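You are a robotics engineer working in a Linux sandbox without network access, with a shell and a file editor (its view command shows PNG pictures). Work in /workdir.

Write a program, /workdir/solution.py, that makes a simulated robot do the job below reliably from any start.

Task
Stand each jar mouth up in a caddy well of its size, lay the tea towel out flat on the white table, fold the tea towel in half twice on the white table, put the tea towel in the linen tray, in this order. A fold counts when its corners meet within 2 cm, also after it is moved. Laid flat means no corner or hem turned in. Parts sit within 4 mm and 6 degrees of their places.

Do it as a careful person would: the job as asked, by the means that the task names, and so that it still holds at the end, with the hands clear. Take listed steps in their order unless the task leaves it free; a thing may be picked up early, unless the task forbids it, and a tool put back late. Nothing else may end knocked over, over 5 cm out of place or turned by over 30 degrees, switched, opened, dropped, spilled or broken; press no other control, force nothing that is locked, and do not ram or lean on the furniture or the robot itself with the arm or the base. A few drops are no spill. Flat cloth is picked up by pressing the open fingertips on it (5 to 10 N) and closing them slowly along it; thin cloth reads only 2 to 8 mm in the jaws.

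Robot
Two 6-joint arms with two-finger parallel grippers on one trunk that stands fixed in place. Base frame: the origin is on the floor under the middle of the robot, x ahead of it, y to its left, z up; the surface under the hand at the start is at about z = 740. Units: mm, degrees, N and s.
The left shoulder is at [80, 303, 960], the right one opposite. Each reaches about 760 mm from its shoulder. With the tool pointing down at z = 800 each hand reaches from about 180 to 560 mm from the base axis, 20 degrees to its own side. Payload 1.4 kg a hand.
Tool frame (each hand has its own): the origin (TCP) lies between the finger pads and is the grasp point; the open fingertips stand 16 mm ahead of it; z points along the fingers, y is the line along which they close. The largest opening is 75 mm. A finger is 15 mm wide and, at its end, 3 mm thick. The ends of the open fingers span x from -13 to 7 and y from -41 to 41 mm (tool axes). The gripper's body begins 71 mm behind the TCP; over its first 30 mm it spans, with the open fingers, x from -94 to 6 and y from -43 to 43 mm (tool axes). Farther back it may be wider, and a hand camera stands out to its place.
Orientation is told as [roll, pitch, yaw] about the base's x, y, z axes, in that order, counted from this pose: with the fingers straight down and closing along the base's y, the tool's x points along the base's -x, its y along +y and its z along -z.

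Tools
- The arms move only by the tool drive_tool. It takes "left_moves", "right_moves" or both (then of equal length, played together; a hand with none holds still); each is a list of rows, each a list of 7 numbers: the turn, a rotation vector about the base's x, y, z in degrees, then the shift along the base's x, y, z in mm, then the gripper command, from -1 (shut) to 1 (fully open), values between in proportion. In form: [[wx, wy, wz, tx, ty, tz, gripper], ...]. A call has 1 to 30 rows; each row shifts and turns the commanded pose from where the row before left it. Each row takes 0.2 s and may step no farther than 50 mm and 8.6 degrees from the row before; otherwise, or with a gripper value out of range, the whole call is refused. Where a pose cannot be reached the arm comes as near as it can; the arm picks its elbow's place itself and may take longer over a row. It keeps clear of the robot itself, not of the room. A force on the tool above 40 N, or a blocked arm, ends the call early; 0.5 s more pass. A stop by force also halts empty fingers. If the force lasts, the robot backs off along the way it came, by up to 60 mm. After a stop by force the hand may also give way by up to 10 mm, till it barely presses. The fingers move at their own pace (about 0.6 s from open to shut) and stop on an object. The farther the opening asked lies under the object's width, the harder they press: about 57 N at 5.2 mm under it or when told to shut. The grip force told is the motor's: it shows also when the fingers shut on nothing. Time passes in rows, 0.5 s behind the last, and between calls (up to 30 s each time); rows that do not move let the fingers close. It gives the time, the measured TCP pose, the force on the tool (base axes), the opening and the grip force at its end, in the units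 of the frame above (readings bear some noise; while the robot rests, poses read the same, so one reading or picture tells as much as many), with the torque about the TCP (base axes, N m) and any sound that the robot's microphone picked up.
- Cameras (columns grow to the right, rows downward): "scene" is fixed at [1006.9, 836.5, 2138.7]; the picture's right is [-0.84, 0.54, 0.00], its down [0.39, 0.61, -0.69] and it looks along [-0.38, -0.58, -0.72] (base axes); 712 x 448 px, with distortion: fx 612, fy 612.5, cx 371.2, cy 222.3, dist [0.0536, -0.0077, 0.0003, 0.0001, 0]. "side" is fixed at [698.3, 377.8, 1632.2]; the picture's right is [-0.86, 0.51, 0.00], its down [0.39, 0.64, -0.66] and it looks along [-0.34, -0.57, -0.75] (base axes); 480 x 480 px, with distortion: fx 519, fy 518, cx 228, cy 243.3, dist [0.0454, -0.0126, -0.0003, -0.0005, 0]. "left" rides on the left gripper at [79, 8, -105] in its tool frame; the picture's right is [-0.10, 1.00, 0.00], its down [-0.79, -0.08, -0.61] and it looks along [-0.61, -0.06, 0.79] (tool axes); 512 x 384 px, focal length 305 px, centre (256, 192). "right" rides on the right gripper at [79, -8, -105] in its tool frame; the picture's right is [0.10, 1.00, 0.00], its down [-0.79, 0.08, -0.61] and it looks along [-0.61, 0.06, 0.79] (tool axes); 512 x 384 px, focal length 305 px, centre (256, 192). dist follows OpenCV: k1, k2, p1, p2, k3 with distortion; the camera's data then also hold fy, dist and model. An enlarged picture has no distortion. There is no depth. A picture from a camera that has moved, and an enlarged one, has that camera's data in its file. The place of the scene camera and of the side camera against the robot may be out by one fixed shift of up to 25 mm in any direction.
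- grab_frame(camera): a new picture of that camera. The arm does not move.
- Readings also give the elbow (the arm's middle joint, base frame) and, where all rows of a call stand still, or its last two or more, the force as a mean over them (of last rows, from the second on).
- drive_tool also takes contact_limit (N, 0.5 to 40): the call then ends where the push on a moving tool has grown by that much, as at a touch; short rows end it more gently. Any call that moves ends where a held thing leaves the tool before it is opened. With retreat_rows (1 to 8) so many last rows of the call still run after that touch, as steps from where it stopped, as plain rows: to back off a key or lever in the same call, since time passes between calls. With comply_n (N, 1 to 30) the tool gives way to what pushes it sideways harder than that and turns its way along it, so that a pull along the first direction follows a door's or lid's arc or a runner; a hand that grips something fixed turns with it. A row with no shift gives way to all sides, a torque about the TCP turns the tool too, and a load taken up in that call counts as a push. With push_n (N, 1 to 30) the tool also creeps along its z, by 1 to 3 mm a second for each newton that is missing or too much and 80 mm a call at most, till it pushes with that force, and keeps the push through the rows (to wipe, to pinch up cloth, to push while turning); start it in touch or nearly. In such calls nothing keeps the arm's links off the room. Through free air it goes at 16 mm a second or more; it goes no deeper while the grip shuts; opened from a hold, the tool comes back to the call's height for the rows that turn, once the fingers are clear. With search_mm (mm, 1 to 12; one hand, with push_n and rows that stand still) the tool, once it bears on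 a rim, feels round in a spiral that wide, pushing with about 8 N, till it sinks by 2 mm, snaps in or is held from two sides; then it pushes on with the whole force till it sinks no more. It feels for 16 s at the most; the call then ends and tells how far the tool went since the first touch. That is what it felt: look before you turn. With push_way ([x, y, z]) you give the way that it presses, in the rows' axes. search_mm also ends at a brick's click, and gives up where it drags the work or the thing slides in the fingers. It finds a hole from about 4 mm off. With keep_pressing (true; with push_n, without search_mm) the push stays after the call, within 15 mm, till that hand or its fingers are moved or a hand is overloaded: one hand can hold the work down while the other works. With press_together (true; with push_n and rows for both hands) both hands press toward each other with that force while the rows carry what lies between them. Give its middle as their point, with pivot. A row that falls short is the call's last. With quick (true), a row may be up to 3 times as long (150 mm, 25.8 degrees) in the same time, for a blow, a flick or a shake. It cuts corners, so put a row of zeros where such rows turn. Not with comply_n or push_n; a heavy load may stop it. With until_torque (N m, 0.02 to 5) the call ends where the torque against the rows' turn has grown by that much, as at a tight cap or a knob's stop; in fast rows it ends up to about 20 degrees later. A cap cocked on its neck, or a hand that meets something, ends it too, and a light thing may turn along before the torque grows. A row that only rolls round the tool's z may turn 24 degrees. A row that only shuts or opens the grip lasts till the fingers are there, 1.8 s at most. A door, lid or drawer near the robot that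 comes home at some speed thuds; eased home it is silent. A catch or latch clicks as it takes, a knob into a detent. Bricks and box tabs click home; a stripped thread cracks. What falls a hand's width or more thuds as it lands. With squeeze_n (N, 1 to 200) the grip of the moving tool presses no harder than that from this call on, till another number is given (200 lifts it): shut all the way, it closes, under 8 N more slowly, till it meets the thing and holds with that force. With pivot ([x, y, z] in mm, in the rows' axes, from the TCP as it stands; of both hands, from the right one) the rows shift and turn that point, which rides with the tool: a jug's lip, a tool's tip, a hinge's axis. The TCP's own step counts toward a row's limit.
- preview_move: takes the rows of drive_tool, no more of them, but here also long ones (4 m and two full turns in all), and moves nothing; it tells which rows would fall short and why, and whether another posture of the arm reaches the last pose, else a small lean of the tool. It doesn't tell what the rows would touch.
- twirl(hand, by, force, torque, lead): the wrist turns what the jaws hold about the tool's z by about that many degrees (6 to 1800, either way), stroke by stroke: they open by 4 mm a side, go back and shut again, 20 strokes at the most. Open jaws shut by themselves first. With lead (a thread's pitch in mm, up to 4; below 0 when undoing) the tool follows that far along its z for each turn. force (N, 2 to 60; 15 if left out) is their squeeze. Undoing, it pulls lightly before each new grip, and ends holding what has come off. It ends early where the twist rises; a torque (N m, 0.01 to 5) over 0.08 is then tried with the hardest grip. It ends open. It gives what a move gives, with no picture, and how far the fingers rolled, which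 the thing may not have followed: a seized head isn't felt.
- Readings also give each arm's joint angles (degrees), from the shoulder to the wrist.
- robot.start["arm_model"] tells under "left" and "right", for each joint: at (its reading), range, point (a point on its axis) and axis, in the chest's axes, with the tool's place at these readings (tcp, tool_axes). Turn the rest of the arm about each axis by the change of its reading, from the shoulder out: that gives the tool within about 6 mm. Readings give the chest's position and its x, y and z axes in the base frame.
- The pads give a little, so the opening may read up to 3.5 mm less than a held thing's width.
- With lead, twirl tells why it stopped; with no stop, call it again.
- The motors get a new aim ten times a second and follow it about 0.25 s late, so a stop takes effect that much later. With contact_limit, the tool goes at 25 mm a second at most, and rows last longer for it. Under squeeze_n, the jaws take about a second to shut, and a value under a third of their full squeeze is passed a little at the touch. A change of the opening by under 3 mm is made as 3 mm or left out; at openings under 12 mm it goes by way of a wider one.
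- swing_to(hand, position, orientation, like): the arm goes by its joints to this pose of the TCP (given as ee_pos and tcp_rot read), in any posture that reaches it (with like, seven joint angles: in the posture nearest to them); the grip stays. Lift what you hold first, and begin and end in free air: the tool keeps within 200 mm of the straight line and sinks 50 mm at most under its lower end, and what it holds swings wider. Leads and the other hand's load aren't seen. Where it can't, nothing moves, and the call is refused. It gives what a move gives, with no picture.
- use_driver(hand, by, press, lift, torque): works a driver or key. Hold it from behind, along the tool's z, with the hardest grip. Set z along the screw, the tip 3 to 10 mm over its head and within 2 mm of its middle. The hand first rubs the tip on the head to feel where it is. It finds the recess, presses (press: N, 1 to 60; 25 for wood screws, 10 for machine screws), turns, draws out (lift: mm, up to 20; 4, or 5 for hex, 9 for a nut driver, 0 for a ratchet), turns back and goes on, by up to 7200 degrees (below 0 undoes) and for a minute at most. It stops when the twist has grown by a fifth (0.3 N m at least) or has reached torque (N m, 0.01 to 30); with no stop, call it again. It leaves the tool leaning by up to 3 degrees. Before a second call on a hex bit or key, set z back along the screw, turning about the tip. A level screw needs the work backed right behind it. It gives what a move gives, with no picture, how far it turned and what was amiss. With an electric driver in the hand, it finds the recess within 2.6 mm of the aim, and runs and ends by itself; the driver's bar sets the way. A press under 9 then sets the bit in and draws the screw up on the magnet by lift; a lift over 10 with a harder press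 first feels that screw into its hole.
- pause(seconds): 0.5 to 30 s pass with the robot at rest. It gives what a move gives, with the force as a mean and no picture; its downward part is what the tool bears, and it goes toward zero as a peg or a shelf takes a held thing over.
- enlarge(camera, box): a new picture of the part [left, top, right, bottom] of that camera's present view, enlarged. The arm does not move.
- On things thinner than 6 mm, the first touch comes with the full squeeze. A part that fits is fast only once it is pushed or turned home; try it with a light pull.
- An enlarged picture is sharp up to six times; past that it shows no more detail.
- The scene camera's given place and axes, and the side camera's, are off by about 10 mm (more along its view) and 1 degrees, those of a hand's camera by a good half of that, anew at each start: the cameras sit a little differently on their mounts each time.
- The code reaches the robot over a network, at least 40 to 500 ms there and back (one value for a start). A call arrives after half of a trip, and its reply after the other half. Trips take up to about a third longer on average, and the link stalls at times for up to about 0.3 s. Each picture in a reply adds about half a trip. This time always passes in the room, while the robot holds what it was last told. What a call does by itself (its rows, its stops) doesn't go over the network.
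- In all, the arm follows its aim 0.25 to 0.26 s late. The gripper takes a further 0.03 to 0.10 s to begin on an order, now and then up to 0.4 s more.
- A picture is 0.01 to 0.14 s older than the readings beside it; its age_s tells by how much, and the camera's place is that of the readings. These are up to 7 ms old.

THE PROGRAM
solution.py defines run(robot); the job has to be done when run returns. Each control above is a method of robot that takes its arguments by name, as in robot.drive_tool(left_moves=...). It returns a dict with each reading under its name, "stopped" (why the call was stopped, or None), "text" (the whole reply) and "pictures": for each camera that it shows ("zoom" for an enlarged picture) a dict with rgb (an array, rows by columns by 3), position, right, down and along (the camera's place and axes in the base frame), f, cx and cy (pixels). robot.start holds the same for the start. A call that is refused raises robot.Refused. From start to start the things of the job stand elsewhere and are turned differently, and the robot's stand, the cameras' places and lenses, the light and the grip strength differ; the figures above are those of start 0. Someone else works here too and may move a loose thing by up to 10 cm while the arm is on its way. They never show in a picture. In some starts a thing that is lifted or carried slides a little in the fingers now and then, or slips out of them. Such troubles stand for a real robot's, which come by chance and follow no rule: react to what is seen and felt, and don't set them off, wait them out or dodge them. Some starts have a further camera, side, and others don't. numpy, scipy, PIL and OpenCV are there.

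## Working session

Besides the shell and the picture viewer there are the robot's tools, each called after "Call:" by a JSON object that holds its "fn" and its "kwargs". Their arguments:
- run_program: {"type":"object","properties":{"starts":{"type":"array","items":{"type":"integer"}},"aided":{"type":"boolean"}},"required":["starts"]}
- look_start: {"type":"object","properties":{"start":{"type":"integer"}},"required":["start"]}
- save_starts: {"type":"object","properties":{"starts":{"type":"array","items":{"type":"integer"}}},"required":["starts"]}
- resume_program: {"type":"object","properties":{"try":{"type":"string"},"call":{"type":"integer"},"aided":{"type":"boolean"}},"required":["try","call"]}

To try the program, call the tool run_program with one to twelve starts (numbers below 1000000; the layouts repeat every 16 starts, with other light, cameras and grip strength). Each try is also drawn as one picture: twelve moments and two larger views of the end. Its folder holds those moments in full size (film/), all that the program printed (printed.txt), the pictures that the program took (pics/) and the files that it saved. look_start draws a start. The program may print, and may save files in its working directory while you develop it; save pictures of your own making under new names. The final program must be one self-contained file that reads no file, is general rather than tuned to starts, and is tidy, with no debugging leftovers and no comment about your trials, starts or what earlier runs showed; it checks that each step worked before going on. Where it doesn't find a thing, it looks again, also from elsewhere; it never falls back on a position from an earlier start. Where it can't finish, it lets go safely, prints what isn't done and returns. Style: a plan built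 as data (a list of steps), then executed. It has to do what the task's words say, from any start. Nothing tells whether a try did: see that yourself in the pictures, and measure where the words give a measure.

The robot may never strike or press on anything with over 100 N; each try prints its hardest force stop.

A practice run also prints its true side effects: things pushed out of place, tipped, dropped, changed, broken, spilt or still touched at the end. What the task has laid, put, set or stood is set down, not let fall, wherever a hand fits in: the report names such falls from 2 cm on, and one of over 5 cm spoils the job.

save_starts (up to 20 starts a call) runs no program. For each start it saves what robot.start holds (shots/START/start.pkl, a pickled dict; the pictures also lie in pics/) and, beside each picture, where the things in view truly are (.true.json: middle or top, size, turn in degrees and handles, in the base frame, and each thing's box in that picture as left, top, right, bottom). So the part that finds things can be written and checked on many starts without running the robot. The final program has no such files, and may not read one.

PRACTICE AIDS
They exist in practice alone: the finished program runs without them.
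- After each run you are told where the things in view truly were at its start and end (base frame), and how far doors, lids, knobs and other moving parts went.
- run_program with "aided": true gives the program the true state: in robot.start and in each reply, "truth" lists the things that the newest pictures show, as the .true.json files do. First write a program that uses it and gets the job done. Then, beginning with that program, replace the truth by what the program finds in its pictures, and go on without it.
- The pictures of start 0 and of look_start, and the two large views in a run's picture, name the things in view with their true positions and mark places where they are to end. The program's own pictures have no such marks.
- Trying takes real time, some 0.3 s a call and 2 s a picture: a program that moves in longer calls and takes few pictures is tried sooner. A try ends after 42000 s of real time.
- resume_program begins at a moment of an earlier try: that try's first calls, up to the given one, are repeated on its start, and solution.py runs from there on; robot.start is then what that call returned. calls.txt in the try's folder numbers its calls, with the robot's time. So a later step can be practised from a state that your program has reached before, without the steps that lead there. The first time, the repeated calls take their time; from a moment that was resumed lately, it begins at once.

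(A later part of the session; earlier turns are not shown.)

```bash
cd /workdir; cat src/70* src/72*
```

```text
# -------------------------------------------------------------------------------- seeing the towel

TOWEL_LENGTH, TOWEL_WIDTH, CLOTH_Z = 388.0, 310.0, TABLE_Z + 2
TOWEL_AREA = TOWEL_LENGTH * TOWEL_WIDTH
OUTLINE_STEP = 4.0
CHECK, STRIPE = 39.3, 8.6


def blue_cells(grid, view, shown):
    """Those of the cells shown that are clearly bluer than the white table, with the stripes between them."""
    shade = np.log(grid.map(view, blur(view.rgb, 0.8), CLOTH_Z) + 12)
    tint = shade[..., 2] - shade[..., 0]
    tint -= np.clip(np.percentile(np.append(tint[shown], 0), 25), -0.25, 0.08)
    level = np.clip(0.45 * np.median(np.append(tint[shown & (tint > 0.2)], 1)), 0.14, 0.22)
    blue = cv2.morphologyEx(np.uint8(shown & (tint > level)), cv2.MORPH_OPEN, disc(1))
    return cv2.morphologyEx(blue, cv2.MORPH_CLOSE, disc(7))


def shaded_cells(grid, eye, box, top):
    """The cells of the table that a box covers or hides from an eye."""
    corners = at_height(box.corners, top)
    shadow = eye + (corners - eye) * (eye[2] - TABLE_Z) / max(eye[2] - top, 20)
    hull = cv2.convexHull(grid.to_cells(np.vstack([corners, shadow])).astype(np.int32))
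    return cv2.fillConvexPoly(np.zeros(grid.points.shape[:2], np.uint8), hull, 1) > 0


def thread_directions(colours):
    """The direction of the towel's check in each cell, as a complex number of four times its angle."""
    down, right = np.gradient(blur(np.log(colours[..., 0] + 20), 1.0))
    slope = right + 1j * down
    return slope ** 4 / (abs(slope) ** 3 + 1e-9)


def cloth_and_bare(room, grid, view):
    """The cells in which a view shows the towel, and those in which it shows that the towel is not."""
    shown = grid.shown(view, CLOTH_Z) & ~shaded_cells(grid, view.position, room.caddy, SAFE_HEIGHT)
    blue = blue_cells(grid, view, shown & (room.table.outside(grid.points) < -5))
    return blue, cv2.erode(np.uint8(shown), disc(3)) & (1 - blue)


def side_lengths(corners):
    return norm(np.roll(corners, -1, axis=0) - corners)


def evenly_spaced(ring):
    ring = np.vstack([ring, ring[0]])
    way = np.concatenate([[0], np.cumsum(norm(np.diff(ring, axis=0)))])
    return resample(ring, way, np.arange(0, way[-1] + 1e-6, OUTLINE_STEP))


def with_pale_border(outline, views):
    """The outline of the blue, widened as far as the stripes that cross it go on."""
    def smooth(values, length):
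        return gaussian_filter1d(values, length / OUTLINE_STEP, axis=0, mode="wrap")

    outline, offsets = smooth(outline, 3), np.arange(-5.0, 14)
    normals = left_of(unit(np.roll(outline, 3, axis=0) - np.roll(outline, -3, axis=0)))
    points = at_height(outline[:, None] + offsets[:, None] * normals[:, None], CLOTH_Z)
    echo = np.zeros(points.shape[:2])
    for view in views:
        red = sample(np.where(view.unhidden(), np.log(view.rgb[..., 0] + np.float32(20)), np.nan), view.project(points))
        stripes = red - smooth(red, 10)
        echo += np.where(np.isfinite(stripes).all(axis=1, keepdims=True), stripes * stripes[:, :1], 0)
    echo = smooth(echo, 14)
    border = np.minimum.accumulate(echo > 0.3 * echo[:, :1], axis=1).sum(axis=1) + offsets[0] - 1
    return evenly_spaced(outline + median_filter(np.maximum(border, 0), 21, mode="wrap")[:, None] * normals)


@dataclass
class Hem:
    """A straight stretch of the outline; `flaw` tells by how much it is unlike a whole side of the towel."""
    start: np.ndarray
    end: np.ndarray
    alignment: float
    flaw: float


@dataclass
class Patch:
    """The part of the uppermost cloth round a spot, which counts from a corner along its two hems.

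    The check ends in a pale stripe at those hems that face the way `pale`, and in blue at the others.
    """
    corner: np.ndarray
    hems: np.ndarray
    pale: np.ndarray
    spot: tuple = (26, 26)

    def check(self, own):
        """How blue the cloth is at places that count from the corner."""
        is_stripe = -own * np.sign(self.hems @ self.pale) % CHECK < STRIPE
        return blur(np.where(is_stripe, 0.3, 1).prod(axis=-1) * (own > 0).all(axis=-1), 1.2)

    def tint(self, view, own):
        """How blue a view shows such places, and whether it shows them."""
        pixels = view.project(self.corner + own @ self.hems)
        shade = np.log(sample(blur(view.rgb, 0.6), pixels, 0) + 12)
        return shade[..., 2] - shade[..., 0], sample(view.unhidden(), pixels, 0) > 0.9

    def locate(self, view, reach=15):
        """How well a view shows the check near there (1 at best), and by how much it lies off."""
        steps, inner = np.arange(-48.0 - reach, 49 + reach), np.s_[reach:-reach, reach:-reach]
        own = np.stack(np.meshgrid(steps, steps), axis=-1) + self.spot
        check, (tint, shown) = self.check(own), self.tint(view, own[inner])
        if (shown * check[inner]).sum() < 500:
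            return 0.0, np.zeros(3)
        match = np.nan_to_num(cv2.matchTemplate(check, tint, cv2.TM_CCOEFF_NORMED, mask=np.float32(shown)), posinf=0)
        return match.max(), (reach - np.array(np.unravel_index(match.argmax(), match.shape))[::-1]) @ self.hems

    def tuck(self, views):
        """How much is missing at the corner, along its diagonal."""
        own, evidence = np.stack(np.meshgrid(*[np.arange(-12, 48)] * 2), axis=-1), []
        check = self.check(own)
        for view in views:
            match, shift = self.locate(view)
            tint, shown = replace(self, corner=self.corner + shift).tint(view, own)
            if match > 0.6 and shown.all():
                table, blue = np.median(tint[check < 0.01]), np.median(tint[check > 0.99])
                surplus = check * ((tint - table) / (blue - table) - check / 2)
                evidence.append(np.bincount(own.sum(axis=-1).clip(min=0).ravel(), surplus.ravel()).cumsum())
        return np.sum(evidence, axis=0).argmin() / np.sqrt(2) if evidence else np.nan


@dataclass
class Oblong:
    """The flat or folded towel, with the way to its `front` and that to the corner of its two pale hems."""
    corners: np.ndarray
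    front: np.ndarray
    pale: np.ndarray

    @property
    def frame(self):
        """Its middle, its axes with x along those sides that point most to the front, and its half size."""
        middle, sides = self.corners.mean(axis=0), np.roll(self.corners, -1, axis=0) - self.corners
        axes = turn_about(2, bearing(max(unit(sides - np.roll(sides, 2, axis=0)), key=lambda way: way @ self.front)))
        return middle, axes, abs((self.corners - middle) @ axes).mean(axis=0)[:2]

    def moved(self, goal, goal_axes):
        middle, axes, _ = self.frame
        turn = axes @ goal_axes.T
        return Oblong(goal + (self.corners - middle) @ turn, self.front @ turn, self.pale @ turn)


class Towel:
    """The towel's outline on the table, anticlockwise: where some view shows it and none shows bare table."""

    def __init__(self, room, views):
        self.room, self.views, self.grid = room, views, Grid(room.table.middle, 560, 2)
        grid = self.grid
        cloth, bare = np.max([cloth_and_bare(room, grid, view) for view in views], axis=0)
        blue = cv2.morphologyEx(cv2.morphologyEx(cloth & (1 - bare), cv2.MORPH_OPEN, disc(1)), cv2.MORPH_CLOSE, disc(7))
        contours, _ = cv2.findContours(blue, cv2.RETR_EXTERNAL, cv2.CHAIN_APPROX_NONE)
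        contour = max(contours, key=cv2.contourArea, default=np.zeros((1, 1, 2), np.int32))[::-1, 0]
        self.share_seen = cv2.dilate(bare, disc(5))[contour[:, 1], contour[:, 0]].mean()
        self.outline = with_pale_border(evenly_spaced(at_height(grid.to_room(contour), TABLE_Z)), views)
        self.area = cv2.contourArea(np.float32(self.outline[:, :2]))
        self.mask = cv2.fillPoly(0 * blue, [np.rint(grid.to_cells(self.outline)).astype(np.int32)], 1)
        self.points = at_height(grid.points[self.mask > 0], TABLE_Z)
        self.middle, self.footprint = self.points.mean(axis=0), grid.points[::7, ::7][self.mask[::7, ::7] > 0]

    def depth(self, points):
        """How far points lie inside the outline."""
        inside = cv2.distanceTransform(self.mask, cv2.DIST_L2, 5)
        return self.grid.cell * sample(inside, self.grid.to_cells(points), 0)

    def has_moved(self, view):
        """Whether a view shows bare table where the towel was, or, if that lay flat, cloth beside it."""
        cloth, bare = cloth_and_bare(self.room, self.grid, view)
        beside = 1 - cv2.dilate(self.mask, disc(14 if self.raggedness < 15 and self.area > 0.4 * TOWEL_AREA else 60))
        return (bare & cv2.erode(self.mask, disc(11)) | cloth & beside & cv2.dilate(self.mask, disc(40))).sum() > 300

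    @property
    def sides(self):
        """The lengths of the sides, in two pairs of a short and a long one."""
        return np.sort(side_lengths(self.corners).reshape(2, 2))

    @property
    def raggedness(self):
        """How far the outline strays from the four-sided figure that fits it."""
        sides = np.linspace(self.corners, np.roll(self.corners, -1, axis=0), 80).reshape(-1, 1, 3)
        distances = norm(sides - self.outline)
        return max(distances.min(axis=0).max(), distances.min(axis=1).max())

    def corner_patches(self, pale, z=CLOTH_Z):
        sides = np.roll(self.corners, -1, axis=0) - self.corners
        ways = unit(sides - np.roll(sides, 2, axis=0))
        return [Patch(at_height(corner, z), np.array([ways[i], -ways[i - 1]]), pale) for i, corner in enumerate(self.corners)]

    def pale_way(self):
        """The way from the flat towel's middle to the corner at which its two pale hems meet."""
        return max(unit(self.corners - self.middle), key=lambda pale: sum(
            patch.locate(view)[0] for patch in self.corner_patches(pale) for view in self.views))

    @cached_property
    def tucks(self):
        return np.array([patch.tuck(self.views) for patch in self.corner_patches(self.pale_way())])

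    def tips(self):
        """The points of the outline that stand out most, the farthest first."""
        tips = []
        for point in self.outline[np.argsort(-norm(self.outline - self.middle))]:
            if all(norm(point - tip) > 110 for tip in tips):
                tips.append(point)
        return tips

    def hems(self):
        """The straight stretches of the outline, with how well each runs along the check."""
        count, spans = len(self.outline), np.arange(int(1.4 * TOWEL_LENGTH / OUTLINE_STEP))
        ahead = self.outline[(np.arange(count)[:, None] + spans) % count] - self.outline[:, None]
        bulge = np.tril(abs(left_of(unit(ahead)) @ np.swapaxes(ahead, 1, 2))).max(axis=2)
        merit = (norm(ahead) - 3 * bulge) * (bulge < 3 + 0.04 * norm(ahead))
        threads, hems = self.grid.merge(self.views, CLOTH_Z, thread_directions)[self.mask > 0], []
        while merit.max() > 110:
            first, span = np.unravel_index(merit.argmax(), merit.shape)
            start, along, length = self.outline[first], unit(ahead[first, span]), norm(ahead[first, span])
            offset = (np.arange(count)[:, None] - first) % count
            merit[(offset < span - 3) | (offset + spans > count + 3)] = 0
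            x, y = (self.points - start) @ along, (self.points - start) @ left_of(along)
            band = threads[(x > 0) & (x < length) & (y > bulge[first, span] + 5) & (y < 70)]
            alignment = (band.sum() * np.exp(-4j * bearing(along))).real / (abs(band).sum() + 1e-9)
            overhang = np.ptp(np.append(x[y < 60], [0, length])) - length
            shortfall = min(abs(length + 8 - side) for side in (TOWEL_WIDTH, TOWEL_LENGTH))
            hems.append(Hem(start, start + length * along, alignment, overhang + shortfall))
        return hems

    @cached_property
    def corners(self):
        """The corners, anticlockwise, of the four-sided figure that fits the outline."""
        corners = at_height(cv2.boxPoints(cv2.minAreaRect(np.float32(self.outline[:, :2]))), TABLE_Z)
        for _ in range(3):
            normals = left_of(unit(np.roll(corners, -1, axis=0) - corners))
            nearest = abs(self.outline @ normals.T - (corners * normals).sum(axis=1)).argmin(axis=1)
            if np.bincount(nearest, minlength=4).min() < 5:
                break
            lines = np.array([cv2.fitLine(np.float32(self.outline[nearest == side, :2]), cv2.DIST_HUBER, 0, 0.01, 0.01)
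                              for side in range(4)])[..., 0]
            lines = np.cross(at_height(lines[:, 2:], 1.0), at_height(lines, 0.0))
            crossings = np.cross(np.roll(lines, 1, axis=0), lines)
            if abs(crossings[:, 2]).min() < 0.7:
                break
            corners = at_height(crossings / crossings[:, 2:], TABLE_Z)
        return corners


def see_towel(station, near=None):
    """Looks for the towel around some points, and all over the table if it is not wholly there."""
    room, views = station.room, []
    for attempt in range(4):
        points = table_points(room.table, 45)
        if near is not None:
            points = points[norm(points[:, None, :2] - near[:, :2]).min(axis=1) < 70]
        views += station.overlook(station.arms, points)
        if attempt == 1:
            station.park(showing=points)
        if attempt < 2:
            views += station.watch(surroundings(points, 40))
        towel = Towel(room, views)
        near = towel.footprint if towel.area > 0.1 * TOWEL_AREA else None
        if near is not None and towel.share_seen > 0.98 - 0.15 * attempt:
            room.towel = near
            return towel
    raise Trouble("the tea towel is not in sight")


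# ------------------------------------------------------------------------------- hauling the towel

HOVER, NEAR, LOOSE_HOLD = 70.0, 20.0, 20.0
HAND_ANGLES = [np.arange(-75, 76, 15) * DEG, np.arange(-70, 91, 10) * DEG, np.arange(-60, 61, 15) * DEG]
SUBSTEPS, TOP = 6, 4


@dataclass
class Pinch:
    """How the fingers take up cloth and put it down.

    They come down this far open, with their middle `lead` outward of the point at which they meet,
    which lies `depth` inside the cloth. They press with `force`, the outer finger lower by the angle
    `cant`, and stay open by `bulk` at least when they have caught enough. `strictness` tells how much
    the direction in which they close matters, `firmness` how much their slant does and `within` how
    much the place does. They draw the cloth over the table by `drag` and let go at the height `drop`.
    """
    opening: float
    lead: float
    strictness: float
    within: float
    drop: float
    depth: float = 35.0
    drag: float = 70.0
    force: float = 4.0
    bulk: float = 1.4
    cant: float = 0.0
    firmness: float = 1.0


CORNER_PINCH = Pinch(opening=54, lead=27, strictness=3, within=6, drop=28, cant=2.5 * DEG)
TIP_PINCH = Pinch(opening=70, lead=35, strictness=0.5, within=10, drop=28, depth=52, cant=3 * DEG)
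TOP_LAYER_PINCH = Pinch(opening=42, lead=0, strictness=3, within=4, drop=25)
MIDDLE_PINCH = Pinch(opening=42, lead=0, strictness=6, within=2.5, drop=13, drag=120, force=7)
< truncated lines 299-312 >
... the fingers that is wanted at each point, and
    `flips` are the ways round that the hand may be. By `mark` its camera checks the first point.
    """
    arm: Arm
    kind: Pinch
    track: np.ndarray
    outward: np.ndarray
    sweep: np.ndarray
    mark: Patch | None = None
    flips: tuple = (0.0, np.pi)
    tilt: np.ndarray | float = 0.0
    roll: np.ndarray | float = 0.0

    def attitude(self, outward, tilt, roll, flip, twist, lean, cant):
        wanted = turn_about(2, outward + np.pi / 2 + twist) @ turn_about(0, self.kind.cant + tilt) @ turn_about(2, flip + roll)
        return wanted @ turn_about(0, cant) @ attitude(0, lean)


def cheapest_sequence(costs, axes, weight):
    """The cheapest way through one grid of costs after the other; steps cost their square.

    It never moves along the first axis. Returns the cost and the values of the axes on the way.
    """
    totals = [costs[0]]
    for cost in costs[1:]:
        total = totals[-1]
        for index, axis in enumerate(axes[1:], 1):
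            steps = weight * (axis[:, None] - axis) ** 2
            total = np.moveaxis((np.moveaxis(total, index, -1)[..., None] + steps).min(axis=-2), -1, index)
        totals.append(total + cost)
    grid = np.stack(np.meshgrid(*axes, indexing="ij"), axis=-1).reshape(-1, len(axes))
    way = [grid[totals[-1].argmin()]]
    for total in totals[-2::-1]:
        steps = np.where(grid[:, 0] == way[0][0], weight * norm(grid - way[0]) ** 2, np.inf)
        way.insert(0, grid[(total.ravel() + steps).argmin()])
    return totals[-1].min(), np.array(way)


class Haul:
    """One or two hands pinch the towel, take it along their tracks and let go of it.

    A hand's path has a station every SUBSTEPS: over the first point of its track, at each point,
    at the end of the sweep and over that.
    """

    def __init__(self, station, *pulls):
        self.station, self.rig, self.room = station, station.rig, station.room
        self.pulls, self.arms = {pull.arm: pull for pull in pulls}, [pull.arm for pull in pulls]
        self.paths, costs = {}, {}
        for pull in pulls * len(pulls):
            costs[pull.arm], self.paths[pull.arm] = self.steer(pull)
            self.cost = sum(costs.values())
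            if self.cost > 1e3 or len(self.paths) == len(pulls) and self.mutual_gap > 20:
                return
        self.cost += 1e3 * (self.mutual_gap < 8)

    def gap(self, arm, joints, other, index):
        return gap_between(arm, joints, other, self.paths[other][index], [self.pulls[a].kind.opening for a in (arm, other)])

    @property
    def mutual_gap(self):
        arm, other = self.arms[0], self.arms[-1]
        return np.inf if arm is other else self.gap(arm, self.paths[arm], other, slice(None)).min()

    def steer(self, pull):
        """The cost and the joint path of the best attitudes of a hand along its track."""
        arm, other, kind = pull.arm, self.rig.other(pull.arm), pull.kind
        spot, beyond = pull.track[0] + kind.lead * heading(pull.outward[0]), pull.track[-1] + pull.sweep
        tips = np.vstack([spot + HOVER * UP, spot, pull.track[1:], beyond, beyond + HOVER * UP])
        wanted = np.pad(np.column_stack(np.broadcast_arrays(pull.outward, pull.tilt, pull.roll)), ((1, 2), (0, 0)), mode="edge")
        axes, costs = [np.array(pull.flips), *HAND_ANGLES], []
        flip, twist, lean, cant = np.meshgrid(*axes, indexing="ij")
        for index, tip in enumerate(tips):
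            joints = arm.reach_tip(tip, pull.attitude(*wanted[index], flip, twist, lean, cant))
            margin = 6 + 2 * arm.slack(joints) / DEG
            usable = (margin > 6) & ((index != 1) | (cant == 0))
            for opening in np.linspace(kind.opening, 0, 4 if index == 1 else 1):
                margin[usable] = np.minimum(margin[usable], self.room.clearance(arm, joints[usable], opening) - 4)
            usable &= margin > 0
            if not usable.any():
                return np.inf, None
            if other in self.paths:
                gaps = self.gap(arm, joints[usable], other, index * SUBSTEPS)
                margin[usable] = np.minimum(margin[usable], np.maximum(gaps - 14, (gaps - 14) / 6))
            posture = kind.strictness * twist ** 2 + kind.firmness * (cant ** 2 + 0.3 * lean ** 2)
            posture *= 3 if index in (1, len(tips) - 3) else 0.3
            costs.append(np.where(usable, 3 * np.exp(-np.maximum(margin, -20) / 7) + posture, 1e4))
        cost, angles = cheapest_sequence(costs, axes, 2.0)
        stations = np.arange(len(tips)) * SUBSTEPS
        steps = resample(np.column_stack([tips, wanted, angles]), stations, np.arange(stations[-1] + 1))
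        path = arm.reach_tip(steps[:, :3], pull.attitude(*steps[:, 3:].T))
        is_sound = (arm.slack(path).min() > -2.5 * DEG and abs(np.diff(path, axis=0)).max() < 20 * DEG
                    and self.room.clearance(arm, path, kind.opening).min() > 2)
        return cost + 1e3 * (not is_sound), path

    def posture(self, arm, station, shift=0.0):
        """An arm's posture at a station of its path, with the hand shifted."""
        return arm.shift_tip(self.paths[arm][station * SUBSTEPS - (station < 0)], shift)

    @property
    def turn(self):
        """The angle by which the haul turns the towel."""
        one, *others = self.pulls.values()
        headings = bearing(one.track - others[0].track) if others else one.outward
        return headings[-1] - headings[0]

    def hover(self, arms):
        for arm in arms:
            arm.opening = self.pulls[arm].kind.opening
            self.station.travel(arm, self.paths[arm][0], rest=2)

    def sight(self, arm):
        """How far the cloth lies beside where a hand expects it, as far as its camera can tell."""
        mark = self.pulls[arm].mark
        if not mark:
            return np.zeros(3)
        view = self.station.look(self.station.cameras[arm.name])
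        findings = [replace(mark, corner=mark.corner + rise * UP).locate(view) for rise in range(-9, 10, 3)]
        match, shift = max(findings, key=lambda finding: finding[0])
        return shift * (match > 0.6)

    def shift(self, arm, shift, first=0):
        self.paths[arm][first:] = arm.shift_tip(self.paths[arm][first:], shift)

    def approach(self, towel):
        station = self.station
        station.park(*[arm for arm in station.arms if arm not in self.arms] or self.arms[1:])
        self.hover(self.arms)
        if any(map(towel.has_moved, station.watch(surroundings(towel.outline, 60)))):
            raise Trouble("the tea towel has been moved")
        for arm in self.arms:
            self.shift(arm, self.sight(arm))

    def press(self, arms, force):
        """Presses open fingertips on their spots; those that come down beside them try again."""
        shifts = {arm: np.zeros(3) for arm in arms}
        for attempt in range(4):
            self.rig.follow({arm: straight(arm, arm.joints, self.posture(arm, 1, shift + NEAR * UP))
                             for arm, shift in shifts.items()}, speed=0.4, rest=0)
            self.rig.follow({arm: [self.posture(arm, 1, shift - 3 * UP)] for arm, shift in shifts.items()},
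                            speed=0.15, press=force, rest=2)
            misses = {arm: at_height(arm.tip - arm.tip_at(self.posture(arm, 1)), 0.0) for arm in shifts}
            shifts = {arm: shifts[arm] - 0.8 * miss for arm, miss in misses.items()
                      if norm(miss) > self.pulls[arm].kind.within + attempt}
            if not shifts:
                return

    def shut(self, aims, opening=0.0):
        """Closes jaws at some aims, going on when the gathering cloth is taken for a slip."""
        for _ in range(3):
            with suppress(Slip):
                self.rig.send({arm: [aim] * 2 for arm, aim in aims.items()}, [opening] * 2)
                return

    def lift(self, arms, height):
        with suppress(Slip):
            self.rig.follow({arm: [arm.shift_tip(arm.joints, height * UP)] for arm in arms}, rest=2)

    def gather(self, arms, kind):
        """Closes pressed fingers slowly along the cloth, keeping up the push."""
        aims = {}
        for arm in arms:
            tool = arm.pose[1]
            line = at_height(tool[:, 1], 0.0) * (tool[:, 1] @ heading(self.pulls[arm].outward[0]))
            canted = arm.reach_tip(arm.tip, tilted(0.6 * kind.cant * line) @ tool)
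            aims[arm] = arm.aim + np.outer(np.linspace(0.3, 1, 5), arm.shift_tip(canted, -kind.lead * line) - arm.joints)
        with suppress(Slip):
            self.rig.send(aims, np.linspace(kind.opening, LOOSE_HOLD, 5))
        for opening in (LOOSE_HOLD, 0.0):
            self.shut({arm: aim[-1] for arm, aim in aims.items()}, opening)

    def pinch(self, arms):
        """Takes up the cloth, trying again and harder where the fingers catch too little."""
        kind = self.pulls[arms[0]].kind
        for attempt in range(4):
            self.press(arms, kind.force + 1.5 * attempt)
            self.gather(arms, kind)
            self.lift(arms, 10)
            arms = [arm for arm in arms if arm.width < kind.bulk]
            if not arms:
                return
            self.rig.follow({arm: [self.posture(arm, 1, NEAR * UP)] for arm in arms}, speed=0.3)
            self.rig.set_jaws(dict.fromkeys(arms, kind.opening))
        raise Trouble("the fingers do not catch the towel")

    def advance(self, first, last, speed=0.6):
        """Follows a part of the paths; cloth that slips from one hand in the air is still laid down by the other."""
        parts = {arm: path[first:last + 1] for arm, path in self.paths.items()}
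        try:
            self.rig.follow(parts, speed, rest=2)
        except Slip:
            reached = first + sum(norm(part - arm.joints) for arm, part in parts.items()).argmin()
            if reached < 2.5 * SUBSTEPS:
                raise
            self.advance(reached, last, speed)

    def span(self, index):
        return norm(np.subtract(*(arm.tip_at(path[index]) for arm, path in self.paths.items())))

    def stretch(self, first, last):
        """Parts the hands along their paths till the cloth holds them back, and keeps them that far apart."""
        one, two = self.arms
        steps = int(np.clip(np.ceil((self.span(last) - self.span(first)) / 35), 1, last - first))
        for index in np.linspace(first, last, steps + 1)[1:].round().astype(int):
            self.advance(index, index, speed=0.3)
            if self.span(index) - norm(one.tip - two.tip) > 22:
                break
        inward = unit(two.tip - one.tip) * max(self.span(last) - norm(one.tip - two.tip), 0) / 2
        self.shift(one, inward, last)
        self.shift(two, -inward, last)

    def carry(self):
        first, top = 2 * SUBSTEPS, (TOP + 1) * SUBSTEPS
        if len(self.arms) == 2:
            self.advance(first, top)
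            first = top + SUBSTEPS
            self.stretch(top, first)
        self.advance(first, -2 * SUBSTEPS - 1)
        self.rig.settle({arm: self.posture(arm, -2) for arm in self.arms}, within=6, tries=1)

    def release(self, arms, opening=None):
        self.rig.set_jaws({arm: opening or self.pulls[arm].kind.opening for arm in arms})
        self.rig.follow({arm: self.paths[arm][-2 * SUBSTEPS:] for arm in arms}, speed=0.35)

    def run(self, towel):
        self.approach(towel)
        self.pinch(self.arms)
        self.carry()
        self.release(self.arms)


class Hooking(Haul):
    """The second hand lifts a corner of the towel, so that the first can put a finger under all layers,
    run it along the edge and shut on it there."""

    def run(self, towel):
        hook, helper = self.arms
        self.approach(towel)
        self.pinch([helper])
        for first, last, speed in ((2, 3, 0.4), (3, 6, 0.2)):
            self.advance(first * SUBSTEPS, last * SUBSTEPS, speed)
            self.rig.settle({hook: self.posture(hook, last)}, within=HOOK.within, tries=3)
        across = hook.pose[1][:, 1]
        onto_lower_finger = self.posture(hook, 6, -0.3 * HOOK.opening * np.sign(across[2]) * across)
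        with suppress(Slip):
            self.rig.follow({hook: [onto_lower_finger]}, speed=0.15, opening=4.0)
        self.shut({hook: hook.aim})
        self.rig.follow({helper: self.paths[helper][6 * SUBSTEPS:-2 * SUBSTEPS]}, speed=0.3)
        self.release([helper])
        if hook.width < HOOK.bulk:
            raise Trouble("the finger does not get under the towel")


class Doubling(Haul):
    """Lifts the halved towel by its middle line. A pinch at its open side would take the top layer alone,
    so the first hand hooks it there; the second then pinches the crease."""

    def __init__(self, station, hook, pinch, hooking):
        super().__init__(station, hook, pinch)
        self.hooking, self.cost = hooking, self.cost + hooking.cost

    def gather(self, arms, kind):
        """The stiff crease is pushed up into an arch, and that is gripped clear of the table."""
        (arm,) = arms
        with suppress(Slip):
            self.rig.send({arm: [arm.aim] * 5}, np.linspace(kind.opening, kind.opening / 2, 5))
        raised = arm.shift_tip(arm.joints, 10 * UP)
        with suppress(Slip):
            self.rig.follow({arm: [(arm.joints + raised) / 2]})
            self.rig.settle({arm: raised}, within=3, tries=3)
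        self.shut({arm: arm.aim})

    def run(self, towel):
        hook, helper = self.arms
        self.station.park(helper)
        self.hover([hook])
        self.hooking.shift(hook, self.sight(hook))
        self.hooking.run(towel)
        self.hover([helper])
        self.shift(helper, self.sight(helper))
        self.pinch([helper])
        self.carry()
        self.release([hook], 14.0)
        self.release([helper])


class Slide(Haul):
    """Fingertips that rest on the towel move all its layers over the table together."""

    def run(self, towel):
        force = self.pulls[self.arms[0]].kind.force
        self.approach(towel)
        self.press(self.arms, force)
        self.rig.follow({arm: path[SUBSTEPS:-2 * SUBSTEPS] for arm, path in self.paths.items()},
                        speed=0.4, press=force, rest=2, sliding=True)
        self.rig.follow({arm: arm.shift_tip(np.tile(arm.joints, (3, 1)), np.outer([15, 40, HOVER], UP))
                         for arm in self.arms}, speed=0.4)


@dataclass
class Option:
    """A haul that is not worked out yet, with a rough cost."""
    cost: float
    pulls: list
    make: Callable = Haul

    def __lt__(self, other):
        return self.cost < other.cost


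def best_haul(station, options, enough=5):
    """The best of the first few options that the arms can carry out."""
    found = []
    for option in sorted(options):
        haul = option.make(station, *option.pulls)
        if haul.cost < 1e3:
            found.append((option.cost + haul.cost, haul))
        if len(found) == enough:
            break
    return min(found, key=lambda pair: pair[0], default=(0, None))[1]
```

```bash
cd /workdir; cat src/74* src/80*
```

```text
# -------------------------------------------------------------- spreading, folding and putting away

GRIP_INWARD, SLIDE_LAG = 13.0, 7 * DEG
CREASE_ROLL, DOUBLE_CREASE_ROLL = 4.0, 14.0
HOOK_ABOVE = np.array([25, 21, 18, 16, 15, 15, 14, 10, 7, 5, 5])
HOOK_AHEAD = np.array([13, 13, 10, 8, 8, 8, 8, 10, 14, 18, 18])
HOOK_TILT = np.array([0, 2, 16, 26, 26, 26, 26, 26, 20, 14, 12]) * DEG
HOOK_ROLL = np.array([0, 0, 18, 45, 65, 65, 65, 67, 73, 82, 85]) * DEG


def reach_cost(room, arm, points):
    """Roughly how awkward it is for a hand to work at some points."""
    radius = norm((points - arm.base)[..., :2])
    free = [room.free_space(at_height(points, z)) - needed for z, needed in ((TABLE_Z + 50, 25), (TRUNK_BOTTOM + 25, 35))]
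    return 3 * np.exp(-np.min([*free, (625 - radius) / 3, (radius - 190) / 2], axis=0).clip(min=-200) / 15)


def working_cost(room, arms, points):
    """Roughly how awkward it is for one or two hands to work at their points at the same time."""
    cost = sum(reach_cost(room, arm, spots) for arm, spots in zip(arms, points))
    if len(arms) == 2:
        forearms = ([(spots + share * (arm.base - spots))[..., :2] for share in (0, 0.22, 0.45)]
                    for arm, spots in zip(arms, points))
        cost += 3 * np.exp((140 - np.min([norm(a - b) for a, b in itertools.product(*forearms)], axis=0)) / 35)
        line, middle = points[0] - points[1], (points[0] + points[1]) / 2
        best_line = np.pi / 2 - 0.7 * bearing(middle)
        cost += (wrap(bearing(line) - best_line, np.pi) * 600 / (norm(line) + 1)) ** 2
    return cost


def hook_cost(arm, point, inward):
    """How awkward it is for a hand to lie on its side at a point, with its fingers pointing `inward`."""
    spoke = (point - arm.base)[..., :2]
    beyond = np.minimum(abs(norm(spoke) - 455) - 160, 200)
    return (wrap(arm.side * (bearing(spoke) - bearing(inward)) - 66 * DEG) / (12 * DEG)) ** 2 + 4 * np.exp(beyond / 25)


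def far_cost(arm, point, line, reach):
    """How awkward it is to pinch along a line beyond `reach`, where the hand has to lean, which it can only across that line."""
    spoke = at_height(point - arm.base, 0.0)
    return 3 * np.exp(np.minimum(norm(spoke) - reach - 100 * norm(np.cross(unit(spoke), unit(line))), 200) / 25)


def best_places(room, outline, facing, cost_of, count=5):
    """Poses (cost, middle, axes) for a shape on the table: clear of all else, and little turned.

    The outline is given in the shape's own axes, which now have the heading `facing`. `cost_of`
    is handed a function that places such points in all poses, and gives the further cost of each.
    """
    middles, axes = table_points(room.table, 20), turn_about(2, np.arange(0, 360, 10) * DEG)
    middles = middles[room.open_table(middles) > 70]

    def placed(points):
        return middles[:, None, None] + at_height(points, 0.0) @ np.swapaxes(axes, 1, 2)

    grid = Grid(room.table.middle, 800, 5)
    gaps = sample(np.float32(room.open_table(at_height(grid.points, TABLE_Z))), grid.to_cells(placed(outline)), -300)
    costs = 3 * np.exp((12.0 - gaps.min(axis=-1).astype(float)) / 15)
    costs += 1.5 * wrap(bearing(axes[..., 0]) - facing) ** 2 + cost_of(placed)
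    for _ in range(count if len(middles) else 0):
        spot, turn = np.unravel_index(costs.argmin(), costs.shape)
        yield costs[spot, turn], middles[spot], axes[turn]
        costs[np.outer(norm(middles - middles[spot]) < 50, axes[:, :, 0] @ axes[turn, :, 0] > 0.9)] = np.inf


def laying_track(start, end, way, hang, kind):
    """Lifts cloth that hangs this far clear of the table, halts there, then trails it down taut along `way`."""
    heights = [hang + 20, hang - 6, *kind.drop + (hang - kind.drop) * np.array([0.78, 0.45, 0.04, 0])]
    descent = end - np.outer([1, 0.94, 0.6, 0.32, 0.1, 0], (hang + kind.drag) * way) + np.outer(heights, UP)
    rise = np.array([[0, 0], [0.02, 0.12], [0.22, 0.45], [0.58, 0.8], [1, 1]])
    return np.vstack([start + (descent[0] - start) * rise[:, [0, 0, 1]], descent])


def round_shoulder(arm, track):
    """The track with its rise bent round an arm's shoulder, and the angle by which the arm swivels."""
    ends, track = at_height(track[[0, TOP]] - arm.base, 0.0), track.copy()
    swivels, radii = (np.interp([0.28, 0.62], (0, 1), values) for values in (bearing(ends), norm(ends)))
    track[2:TOP] = at_height(arm.base + heading(swivels) * np.maximum(radii, 390)[:, None], track[2:TOP, 2] + 30)
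    return track, np.diff(bearing(ends))[0]


def laying_pulls(arms, kind, grips, outwards, along, track, way, span=None):
    """The pulls that take a held line along a track and turn it across `way`, and a cost for crossed arms."""
    track, swivel = round_shoulder(arms[0], track) if len(arms) == 1 else (track, 0.0)
    places, turn = (grips - grips.mean(axis=0)) @ along, swivel + wrap(bearing(left_of(way)) - bearing(along) - swivel)
    parted = places * span / np.ptp(places) if span else places
    turns, is_past_top = np.interp(np.arange(len(track)), [1, TOP], [0, turn]), np.arange(len(track)) > TOP
    line = heading(bearing(along) + turns)
    pulls = [Pull(arm, kind, track + line * np.where(is_past_top, late, early)[:, None], bearing(outward) + turns,
                  (12 if span else 28) * way + 6 * np.sign(late) * line[-1] + 11 * UP)
             for arm, outward, early, late in zip(arms, outwards, places, parted)]
    return pulls, np.exp(5 * (line @ unit(arms[0].base - arms[-1].base)).max())


def lays(station, grips, outwards, along, size, kind, span=None, hook=None):
    """Ways to pinch the towel at some points, lift it and lay it on the table with the held line leading.

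    The cloth comes to lie left of that line, which runs `along`, and is expected to have this size,
    along the line and across it. With a `span`, two hands pull it taut and part by that much at most.
    `hook` is the number of the hand that lies on its side, if one does.
    """
    room, front, options = station.room, size[1] / 2, []
    hang = np.hypot(size[1], size[0] / 2 * (len(grips) == 1)) - (18 if kind is MIDDLE_PINCH else GRIP_INWARD)
    ahead, behind = max(0.3 * kind.drag, 0), max(0.7 * kind.drag, -60)
    outline = rectangle_outline((front + (ahead + behind) / 2, size[0] / 2), 0, 40, None, 0).points + [(ahead - behind) / 2, 0, 0]

    def cost_of(arms, placed):
        sides = np.linspace(-0.5, 0.5, len(arms)) * (span or np.ptp(grips @ along))
        stops = [placed([(x, y) for x in (front, -front, front - hang - kind.drag)]) for y in sides]
        cost, ends = working_cost(room, arms, stops).sum(axis=-1), placed([(front - 15, 0), (15 - front, 0)])
        if hook is not None:
            cost += hook_cost(arms[hook], stops[hook], stops[1 - hook] - stops[hook]).mean(axis=-1)
        elif kind is not MIDDLE_PINCH and (size[0] > size[1] or len(arms) == 1):
            cost += 2 * working_cost(room, station.arms, [ends, ends[..., ::-1, :]]).min(axis=-1)
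        return cost

    for arms in itertools.permutations(station.arms, len(grips)):
        if hook is not None and arms[hook].side * (grips[hook] - grips[1 - hook])[1] < 0:
            continue
        for placing, middle, axes in best_places(room, outline, bearing(along) - np.pi / 2, partial(cost_of, arms)):
            way = axes[:, 0]
            track = laying_track(grips.mean(axis=0), middle + (front - 18) * way, way, hang, kind)
            pulls, crossing = laying_pulls(arms, kind, grips, outwards, along, track, way, span)
            options.append(Option(working_cost(room, arms, grips) + placing + crossing, pulls))
    return options


def corner_grip(towel, end, along, inward, depth):
    """Where to pinch the corner from which a hem runs `along`."""
    x, y = np.array([along, inward]) @ (towel.points - end).T
    across = y[(abs(x - depth) < 8) & (y > -25)].min(initial=25) + GRIP_INWARD
    return end + across * inward + along * (x[(abs(y - across) < 6) & (x > -25)].min(initial=25) + depth)


def hem_spreads(station, towel, start, end, kind):
    along = unit(end - start)
    grips = np.array([corner_grip(towel, point, way * along, left_of(along), kind.depth) for point, way in ((start, 1), (end, -1))])
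    size = (TOWEL_LENGTH, TOWEL_WIDTH) if norm(end - start) > TOWEL_WIDTH + 15 else (TOWEL_WIDTH, TOWEL_LENGTH)
    return lays(station, grips, (-along, along), unit(grips[1] - grips[0]), size, kind, size[0] - 2 * kind.depth + 25)


def tip_spreads(station, towel, tips, kind):
    """Ways to stretch the towel between two of its tips or, by one tip, to bring it within reach of both hands."""
    outwards = np.array([unit(tip - towel.points[norm(towel.points - tip) < 70].mean(axis=0)) for tip in tips])
    grips = tips - kind.depth * outwards
    if len(tips) == 1:
        return lays(station, grips, outwards, left_of(outwards[0]), (TOWEL_WIDTH / 2, TOWEL_LENGTH), kind)
    return [option for order in ([0, 1], [1, 0]) for option in lays(
        station, grips[order], outwards[order], unit(grips[order[1]] - grips[order[0]]),
        (TOWEL_LENGTH + 50, TOWEL_WIDTH), kind, TOWEL_LENGTH + 45)]


def spreads(station, towel, held, peeling=False):
    """Lists of ways to open the towel, the most promising first; none takes it just where it was last held."""
    def is_new(*points):
        return any(norm(held - point).min(initial=1e3) > 75 for point in points)

    hems = [hem for hem in towel.hems()
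            if hem.alignment > 0.28 and 220 < norm(hem.end - hem.start) < 1.05 * TOWEL_LENGTH and is_new(hem.start, hem.end)]
    for drag in (CORNER_PINCH.drag, 20, -70):
        kind = replace(TOP_LAYER_PINCH if peeling else CORNER_PINCH, drag=drag)
        yield [replace(option, cost=option.cost + hem.flaw / 8) for hem in hems
               for option in hem_spreads(station, towel, hem.start, hem.end, kind)]
    pairs = sorted(itertools.combinations(towel.tips(), 2), key=lambda pair: -norm(pair[0] - pair[1]))
    for tips in [pair for pair in pairs if is_new(*pair)][:3] + [[tip] for tip in towel.tips()]:
        yield tip_spreads(station, towel, np.array(tips), TOP_LAYER_PINCH if peeling else TIP_PINCH)


def middle_lines(corners):
    """The shorter middle line of an oblong, either way round: its ends, its direction and the size of the half."""
    sides = side_lengths(corners)
    for side in np.argsort(sides)[:2]:
        first, second, third, fourth = np.roll(corners, -side, axis=0)
        ends = np.array([first + fourth, second + third]) / 2
        yield ends, unit(ends[1] - ends[0]), (sides[side], sides[side - 1] / 2)


def halvings(station, oblong):
    """Ways to halve the flat towel: lifted by its middle line and pulled taut, it hangs and lies down folded."""
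    options = []
    for ends, along, size in middle_lines(oblong.corners):
        inwards, across = np.array([along, -along]), left_of(along)
        for option in lays(station, ends + 18 * inwards + CREASE_ROLL * across, [across] * 2, along, size, MIDDLE_PINCH, size[0] - 14):
            for pull, end, inward in zip(option.pulls, ends, inwards):
                pull.mark = Patch(at_height(end - 5 * CHECK * across, CLOTH_Z), np.array([across, inward]), oblong.pale, (5 * CHECK, 26))
            options.append(option)
    return options


def hook_pull(pull, pinch):
    """A pull made over for a hook. The crease forms ahead of it, and the other hand has cloth gathered in its jaws."""
    line = unit(at_height(pull.track - pinch.track, 0.0))
    ahead = left_of(line) * np.sign(left_of(line[-1]) @ pull.sweep)
    track = pull.track + np.outer(HOOK_ABOVE, UP) + HOOK_AHEAD[:, None] * ahead
    track[:2, 2] = TABLE_Z + np.array([27, 35])
    sense = np.sign(left_of(line[-1]) @ ahead[-1])
    return Pull(pull.arm, HOOK, track, np.unwrap(bearing(line)), 45 * line[-1] + 14 * UP, tilt=HOOK_TILT, roll=-sense * HOOK_ROLL)


def hooking_pulls(hook, helper):
    """The pulls that bring a hook to the start of its own, from the corner that its mark counts from."""
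    corner, (along, inward) = at_height(hook.mark.corner, TABLE_Z), hook.mark.hems
    axes, entry = np.array([along, inward, UP]), (corner - hook.track[0]) @ along + 70
    plough = [*[(entry, -80, 30)] * 2, (entry, -72, 3), (entry, 10, 3), (0.6 * entry, 6, 2), (0, 0, 0), (0, 0, 0)]
    peel = [(15, 52, 0), (15, 48, 12), *[(23, 30, 55)] * 3, (21, 30, 45), (17, 36, DOUBLE_CORNER_PINCH.drop)]
    outward = np.full(len(peel), bearing(-inward))
    return [Pull(hook.arm, HOOK, hook.track[0] + plough @ axes, outward, 0 * UP, flips=hook.flips),
            Pull(helper, DOUBLE_CORNER_PINCH, corner + peel @ axes, outward, 12 * UP - 10 * along, replace(hook.mark, spot=(26, 26)))]


def doublings(station, oblong):
    """Ways to fold the halved towel again by its middle line, laying it away from the robot with the hook's camera behind."""
    ends, along, size = max(middle_lines(oblong.corners), key=lambda line: -left_of(line[1])[0])
    order, near, options, hooking = np.argsort(ends @ oblong.front), left_of(along), [], None
    edge, inward = ends[order[0]], unit(ends[order[1]] - ends[order[0]])
    mark = Patch(at_height(edge + 4 * CHECK * near, CLOTH_Z + 3), np.array([-near, inward]), oblong.pale, (4 * CHECK, 26))
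    grips = ends + np.outer(np.array([28, 42])[order] * [1, -1], along) + DOUBLE_CREASE_ROLL * near
    for drag, penalty in ((CREASE_PINCH.drag, 0), (70, 8)):
        for option in lays(station, grips, [near] * 2, along, size, replace(CREASE_PINCH, drag=drag), size[0] - 48, order[0]):
            pinch = replace(option.pulls[order[1]], mark=replace(mark, spot=(4 * CHECK, 140)))
            hook = replace(hook_pull(option.pulls[order[0]], pinch), mark=mark, flips=(np.pi * (near @ left_of(inward) < 0),))
            hooking = hooking or Hooking(station, *hooking_pulls(hook, pinch.arm))
            if hooking.cost > 1e3:
                return []
            options.append(Option(option.cost + penalty, [hook, pinch, hooking], Doubling))
    return options


def towings(station, oblong):
    """Ways to tow the folded towel over the rim into the tray, by the middle of its first crease."""
    tray, (middle, axes, half) = station.room.tray, oblong.frame
    grip = middle + (half[0] - TOWING_PINCH.depth) * axes[:, 0]
    grip[2] = TRAY_FLOOR if tray.outside(grip) < 0 else TABLE_Z
    way = max(heading(tray.place[2] + np.arange(4) * np.pi / 2), key=lambda way: way @ (tray.middle - middle + 100 * axes[:, 0]))
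    end = at_height(tray.middle, TRAY_FLOOR) + (half[0] - TOWING_PINCH.depth + 10) * way
    curve = CubicHermiteSpline([0, 1], [grip, end], norm(end - grip) * np.array([axes[:, 0], way]))
    shares, heights = [0, 0.04, 0.11, 0.27, 0.46, 0.64, 0.79, 0.91, 1], [0, 12, 30, 47, 47, 46, 40, 30, TOWING_PINCH.drop]
    track, headings = curve(shares) + np.outer(heights, UP), np.unwrap(bearing(curve(shares, 1)))
    return [Option(reach_cost(station.room, arm, track).max(), [Pull(arm, TOWING_PINCH, track, headings, 5 * way + 10 * UP)])
            for arm in station.arms if np.ptp(headings) < 75 * DEG]


def halving_cost(station, placed):
    """How awkward it is to halve a flat towel whose length runs along its own x."""
    spots = [placed([(0, y)]) for y in (TOWEL_WIDTH / 2 - 20, 20 - TOWEL_WIDTH / 2)]
    return 2 * np.min([working_cost(station.room, arms, spots).sum(axis=-1) for arms in itertools.permutations(station.arms)], axis=0)


def towing_cost(station, placed):
    """How crooked the way into the tray is for a towel whose first crease faces its own x."""
    tray, middle, edge = station.room.tray, placed([(0, 0)])[..., 0, :], placed([(TOWEL_LENGTH / 4, 0)])[..., 0, :]
    onward = bearing(tray.middle - edge)
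    return 8 * (wrap(onward - bearing(edge - middle)) ** 2 + wrap(onward - tray.place[2], np.pi / 2) ** 2)


def doubling_cost(station, placed):
    """How awkward it is to fold a halved towel whose crease faces its own x, and to tow it from there."""
    costs = []
    for hook, helper in itertools.permutations(station.arms):
        spots = [(-70, 0), (55, 0), (55, 100), (-45, 140), (-110, 70), (-200, 80), (-200, -40), (-290, 80), (-290, -40)]
        edge, crease, beside, corner, entry, *hand = np.moveaxis(placed(spots * np.array([1, -hook.side])), -2, 0)
        inward, room_for_hand = crease - edge, station.room.free_space(at_height(hand, TABLE_Z + 75)).min(axis=0)
        costs.append(sum(hook_cost(hook, point, inward) / 2 for point in (edge, entry))
                     + far_cost(helper, crease, beside - crease, 545) + far_cost(helper, corner, inward, 510)
                     + sum(reach_cost(station.room, helper, point) for point in (crease, corner)) + 3 * np.exp((30 - room_for_hand) / 20))
    return np.min(costs, axis=0) + np.minimum(towing_cost(station, placed), 40) / 4


def resting_pulls(station, middles, turns, half, facing):
    """Pulls that move a towel along with some middles and turns: a small one by one hand, any other by two."""
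    for angle in np.arange(0, 360, 15) * DEG:
        if half.max() < 125:
            yield from ([Pull(arm, WIDE_TOUCH, middles, angle + turns, 10 * UP, flips=(0.0,))] for arm in station.arms)
        else:
            radius = ((half - 25) / (abs(heading(angle - facing)[:2]) + 1e-6)).min()
            spokes = heading(angle + turns) * (radius + 5 * np.sign(np.arange(len(turns))))[:, None]
            yield [Pull(arm, RESTING_TOUCH, track, angle + np.pi / 2 + 0.5 * (turns + turns.mean()), 10 * UP)
                   for arm, track in zip(station.arms, [middles + spokes, middles - spokes])]


def better_places(station, oblong, ways, cost_of, gain):
    """Up to two poses (cost, middle, axes) in which the towel lies better for one of the `ways`, by `gain` at least."""
    def haul_cost(moved):
        haul = best_haul(station, sorted(ways(station, moved))[:8], enough=2)
        return haul.cost / 2 if haul else np.inf

    (middle, axes, half), places, present = oblong.frame, [], haul_cost(oblong)
    limit = cost_of(station, lambda points: middle + at_height(points, 0.0) @ axes.T) + present - gain
    outline = rectangle_outline(half, 0, 40, None, 0).points
    for cost, *pose in best_places(station.room, outline, bearing(axes[:, 0]), partial(cost_of, station), 30):
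        if cost + min(present, 10) > limit or len(places) == 2:
            break
        cost += haul_cost(oblong.moved(*pose))
        places += [(cost, *pose)] * int(cost < limit)
    return places


def slides(station, oblong, places, part):
    """Ways to slide and turn the towel to one of some places, or a part of the way there."""
    room, options, shares = station.room, [], np.linspace(0, 1, 6)
    middle, axes, half = oblong.frame
    facing, outline = bearing(axes[:, 0]), rectangle_outline(half, 0, 40, None, 0).points
    for placing, goal, goal_axes in places:
        turn = np.clip(part * wrap(bearing(goal_axes[:, 0]) - facing), -100 * DEG, 100 * DEG)
        turns, middles = shares * (turn + np.clip(turn, -SLIDE_LAG, SLIDE_LAG)), middle + np.outer(part * shares, goal - middle)
        swept = middles[:, None] + outline @ np.swapaxes(turn_about(2, facing + turns), 1, 2)
        placing += 3 * np.exp(-room.open_table(swept).min() / 10)
        for pulls in resting_pulls(station, middles, turns, half, facing):
            arms, tracks = [pull.arm for pull in pulls], [pull.track for pull in pulls]
            crossing = np.exp(-5 * unit(tracks[0] - tracks[-1])[:, 1].min())
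            options.append(Option(placing + crossing + working_cost(room, arms, tracks).max(), pulls, Slide))
    return sorted(options)[:40]


@dataclass
class Shape:
    """The least and the greatest short and long sides of an oblong, and how ragged it may be."""
    least: tuple
    most: tuple
    raggedness: float

    def fits(self, towel):
        return (towel.sides > self.least).all() and (towel.sides < self.most).all() and towel.raggedness < self.raggedness


FLAT = Shape((299, 377), (325, 404), 16)
HALVED = Shape((175, 295), (203, 325), 18)
QUARTERED = Shape((125, 165), (175, 215), 22)


class TowelWork:
    """The steps with the towel. After each haul it is looked at anew; `closed_side` is the way that its first crease faces."""

    def __init__(self, station):
        self.station, self.held, self.closed_side = station, np.zeros((0, 3)), np.zeros(3)

    @cached_property
    def towel(self):
        return see_towel(self.station, self.station.room.towel)

    def haul(self, choices):
        """Carries out the best haul from the first list of ways that has a feasible one."""
        station, towel = self.station, self.towel
        haul = next(filter(None, (best_haul(station, options) for options in choices)), None)
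        del self.towel
        if not haul:
            raise Trouble("the tea towel is out of reach")
        self.held, station.room.towel = np.zeros((0, 3)), table_points(station.room.table)[:, :2]
        try:
            haul.run(towel)
        except Trouble:
            station.let_go()
            return
        pulls = list(haul.pulls.values())
        self.held = at_height([pull.track[-1] for pull in pulls], TABLE_Z)
        tracks = [pull.track[min(TOP + 2, len(pull.track) - 2):] for pull in pulls]
        station.room.towel = surroundings(np.linspace(tracks[0], tracks[-1], 6), 70)[:, :2]
        self.closed_side = turn_about(2, haul.turn) @ self.closed_side
        if pulls[0].kind is MIDDLE_PINCH:
            self.closed_side = unit(at_height(sum(pull.sweep for pull in pulls), 0.0))

    def haul_in_place(self, ways, front, cost_of, patience):
        """Carries out one of the `ways`, or else a slide, if the towel lies awkwardly for them."""
        station, oblong = self.station, Oblong(self.towel.corners, front, self.towel.pale_way())
        slide = partial(slides, station, oblong, better_places(station, oblong, ways, cost_of, 3.0 * 2 ** patience))
        self.haul(choice() for choice in (partial(slide, 1), partial(slide, 0.5), partial(ways, station, oblong)))

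    def spread(self):
        peeling = False
        for _ in range(10):
            if FLAT.fits(self.towel):
                return
            peeling = not peeling and self.towel.area < 0.62 * TOWEL_AREA and self.towel.raggedness < 30
            self.haul(spreads(self.station, self.towel, self.held, peeling))
        if not FLAT.fits(self.towel):
            raise Trouble("the tea towel does not come to lie flat")

    def halve(self):
        for attempt in range(5):
            if FLAT.fits(self.towel):
                length = max(np.diff(self.towel.corners, axis=0), key=norm)
                self.haul_in_place(halvings, length, halving_cost, attempt)
        if not HALVED.fits(self.towel):
            raise Trouble("the corners of the first fold do not meet")

    def quarter(self):
        for attempt in range(6):
            if HALVED.fits(self.towel):
                self.haul_in_place(doublings, self.closed_side, doubling_cost, attempt)
        if not QUARTERED.fits(self.towel):
            raise Trouble("the corners of the second fold do not meet")

    def stow(self):
        station, room = self.station, self.station.room
        for attempt in range(6):
            locate_tray(station, station.overlook(station.arms, room.tray.middle + square_steps(240, 60)))
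            self.haul_in_place(towings, self.closed_side, towing_cost, attempt)
            locate_tray(station, self.towel.views)
            if not QUARTERED.fits(self.towel):
                raise Trouble("the folds have come apart")
            if room.tray.outside(self.towel.outline).max() < 0:
                return
        raise Trouble("the tea towel does not lie within the tray")


# ---------------------------------------------------------------------------------------- the plan

@dataclass
class Step:
    """A part of the job. If it fails and has tries left, the work goes on `back` steps before it."""
    aim: str
    action: Callable
    tries: int = 1
    back: int = 0


def make_plan(station):
    towel = TowelWork(station)
    return [
        Step("find the things on the table", partial(survey, station), tries=3),
        Step("stand the jars in the caddy", partial(stand_jars, station)),
        Step("lay the tea towel out flat", towel.spread, tries=2),
        Step("fold the tea towel in half", towel.halve, tries=4, back=1),
        Step("fold the tea towel in half again", towel.quarter, tries=3, back=2),
        Step("put the tea towel in the linen tray", towel.stow, tries=3, back=3),
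        Step("take the hands clear", station.park, tries=2),
    ]


def run(robot):
    station = Station(robot)
    plan, done = make_plan(station), 0
    while done < len(plan):
        step = plan[done]
        try:
            step.action()
            done += 1
        except (Trouble, ValueError, IndexError, cv2.error) as trouble:
            step.tries -= 1
            with suppress(Trouble):
                station.let_go()
                station.park()
            if not step.tries:
                print(f"Not done: {'; '.join(step.aim for step in plan[done:-1] or plan[-1:])} ({trouble}).")
                return
            done -= step.back
```

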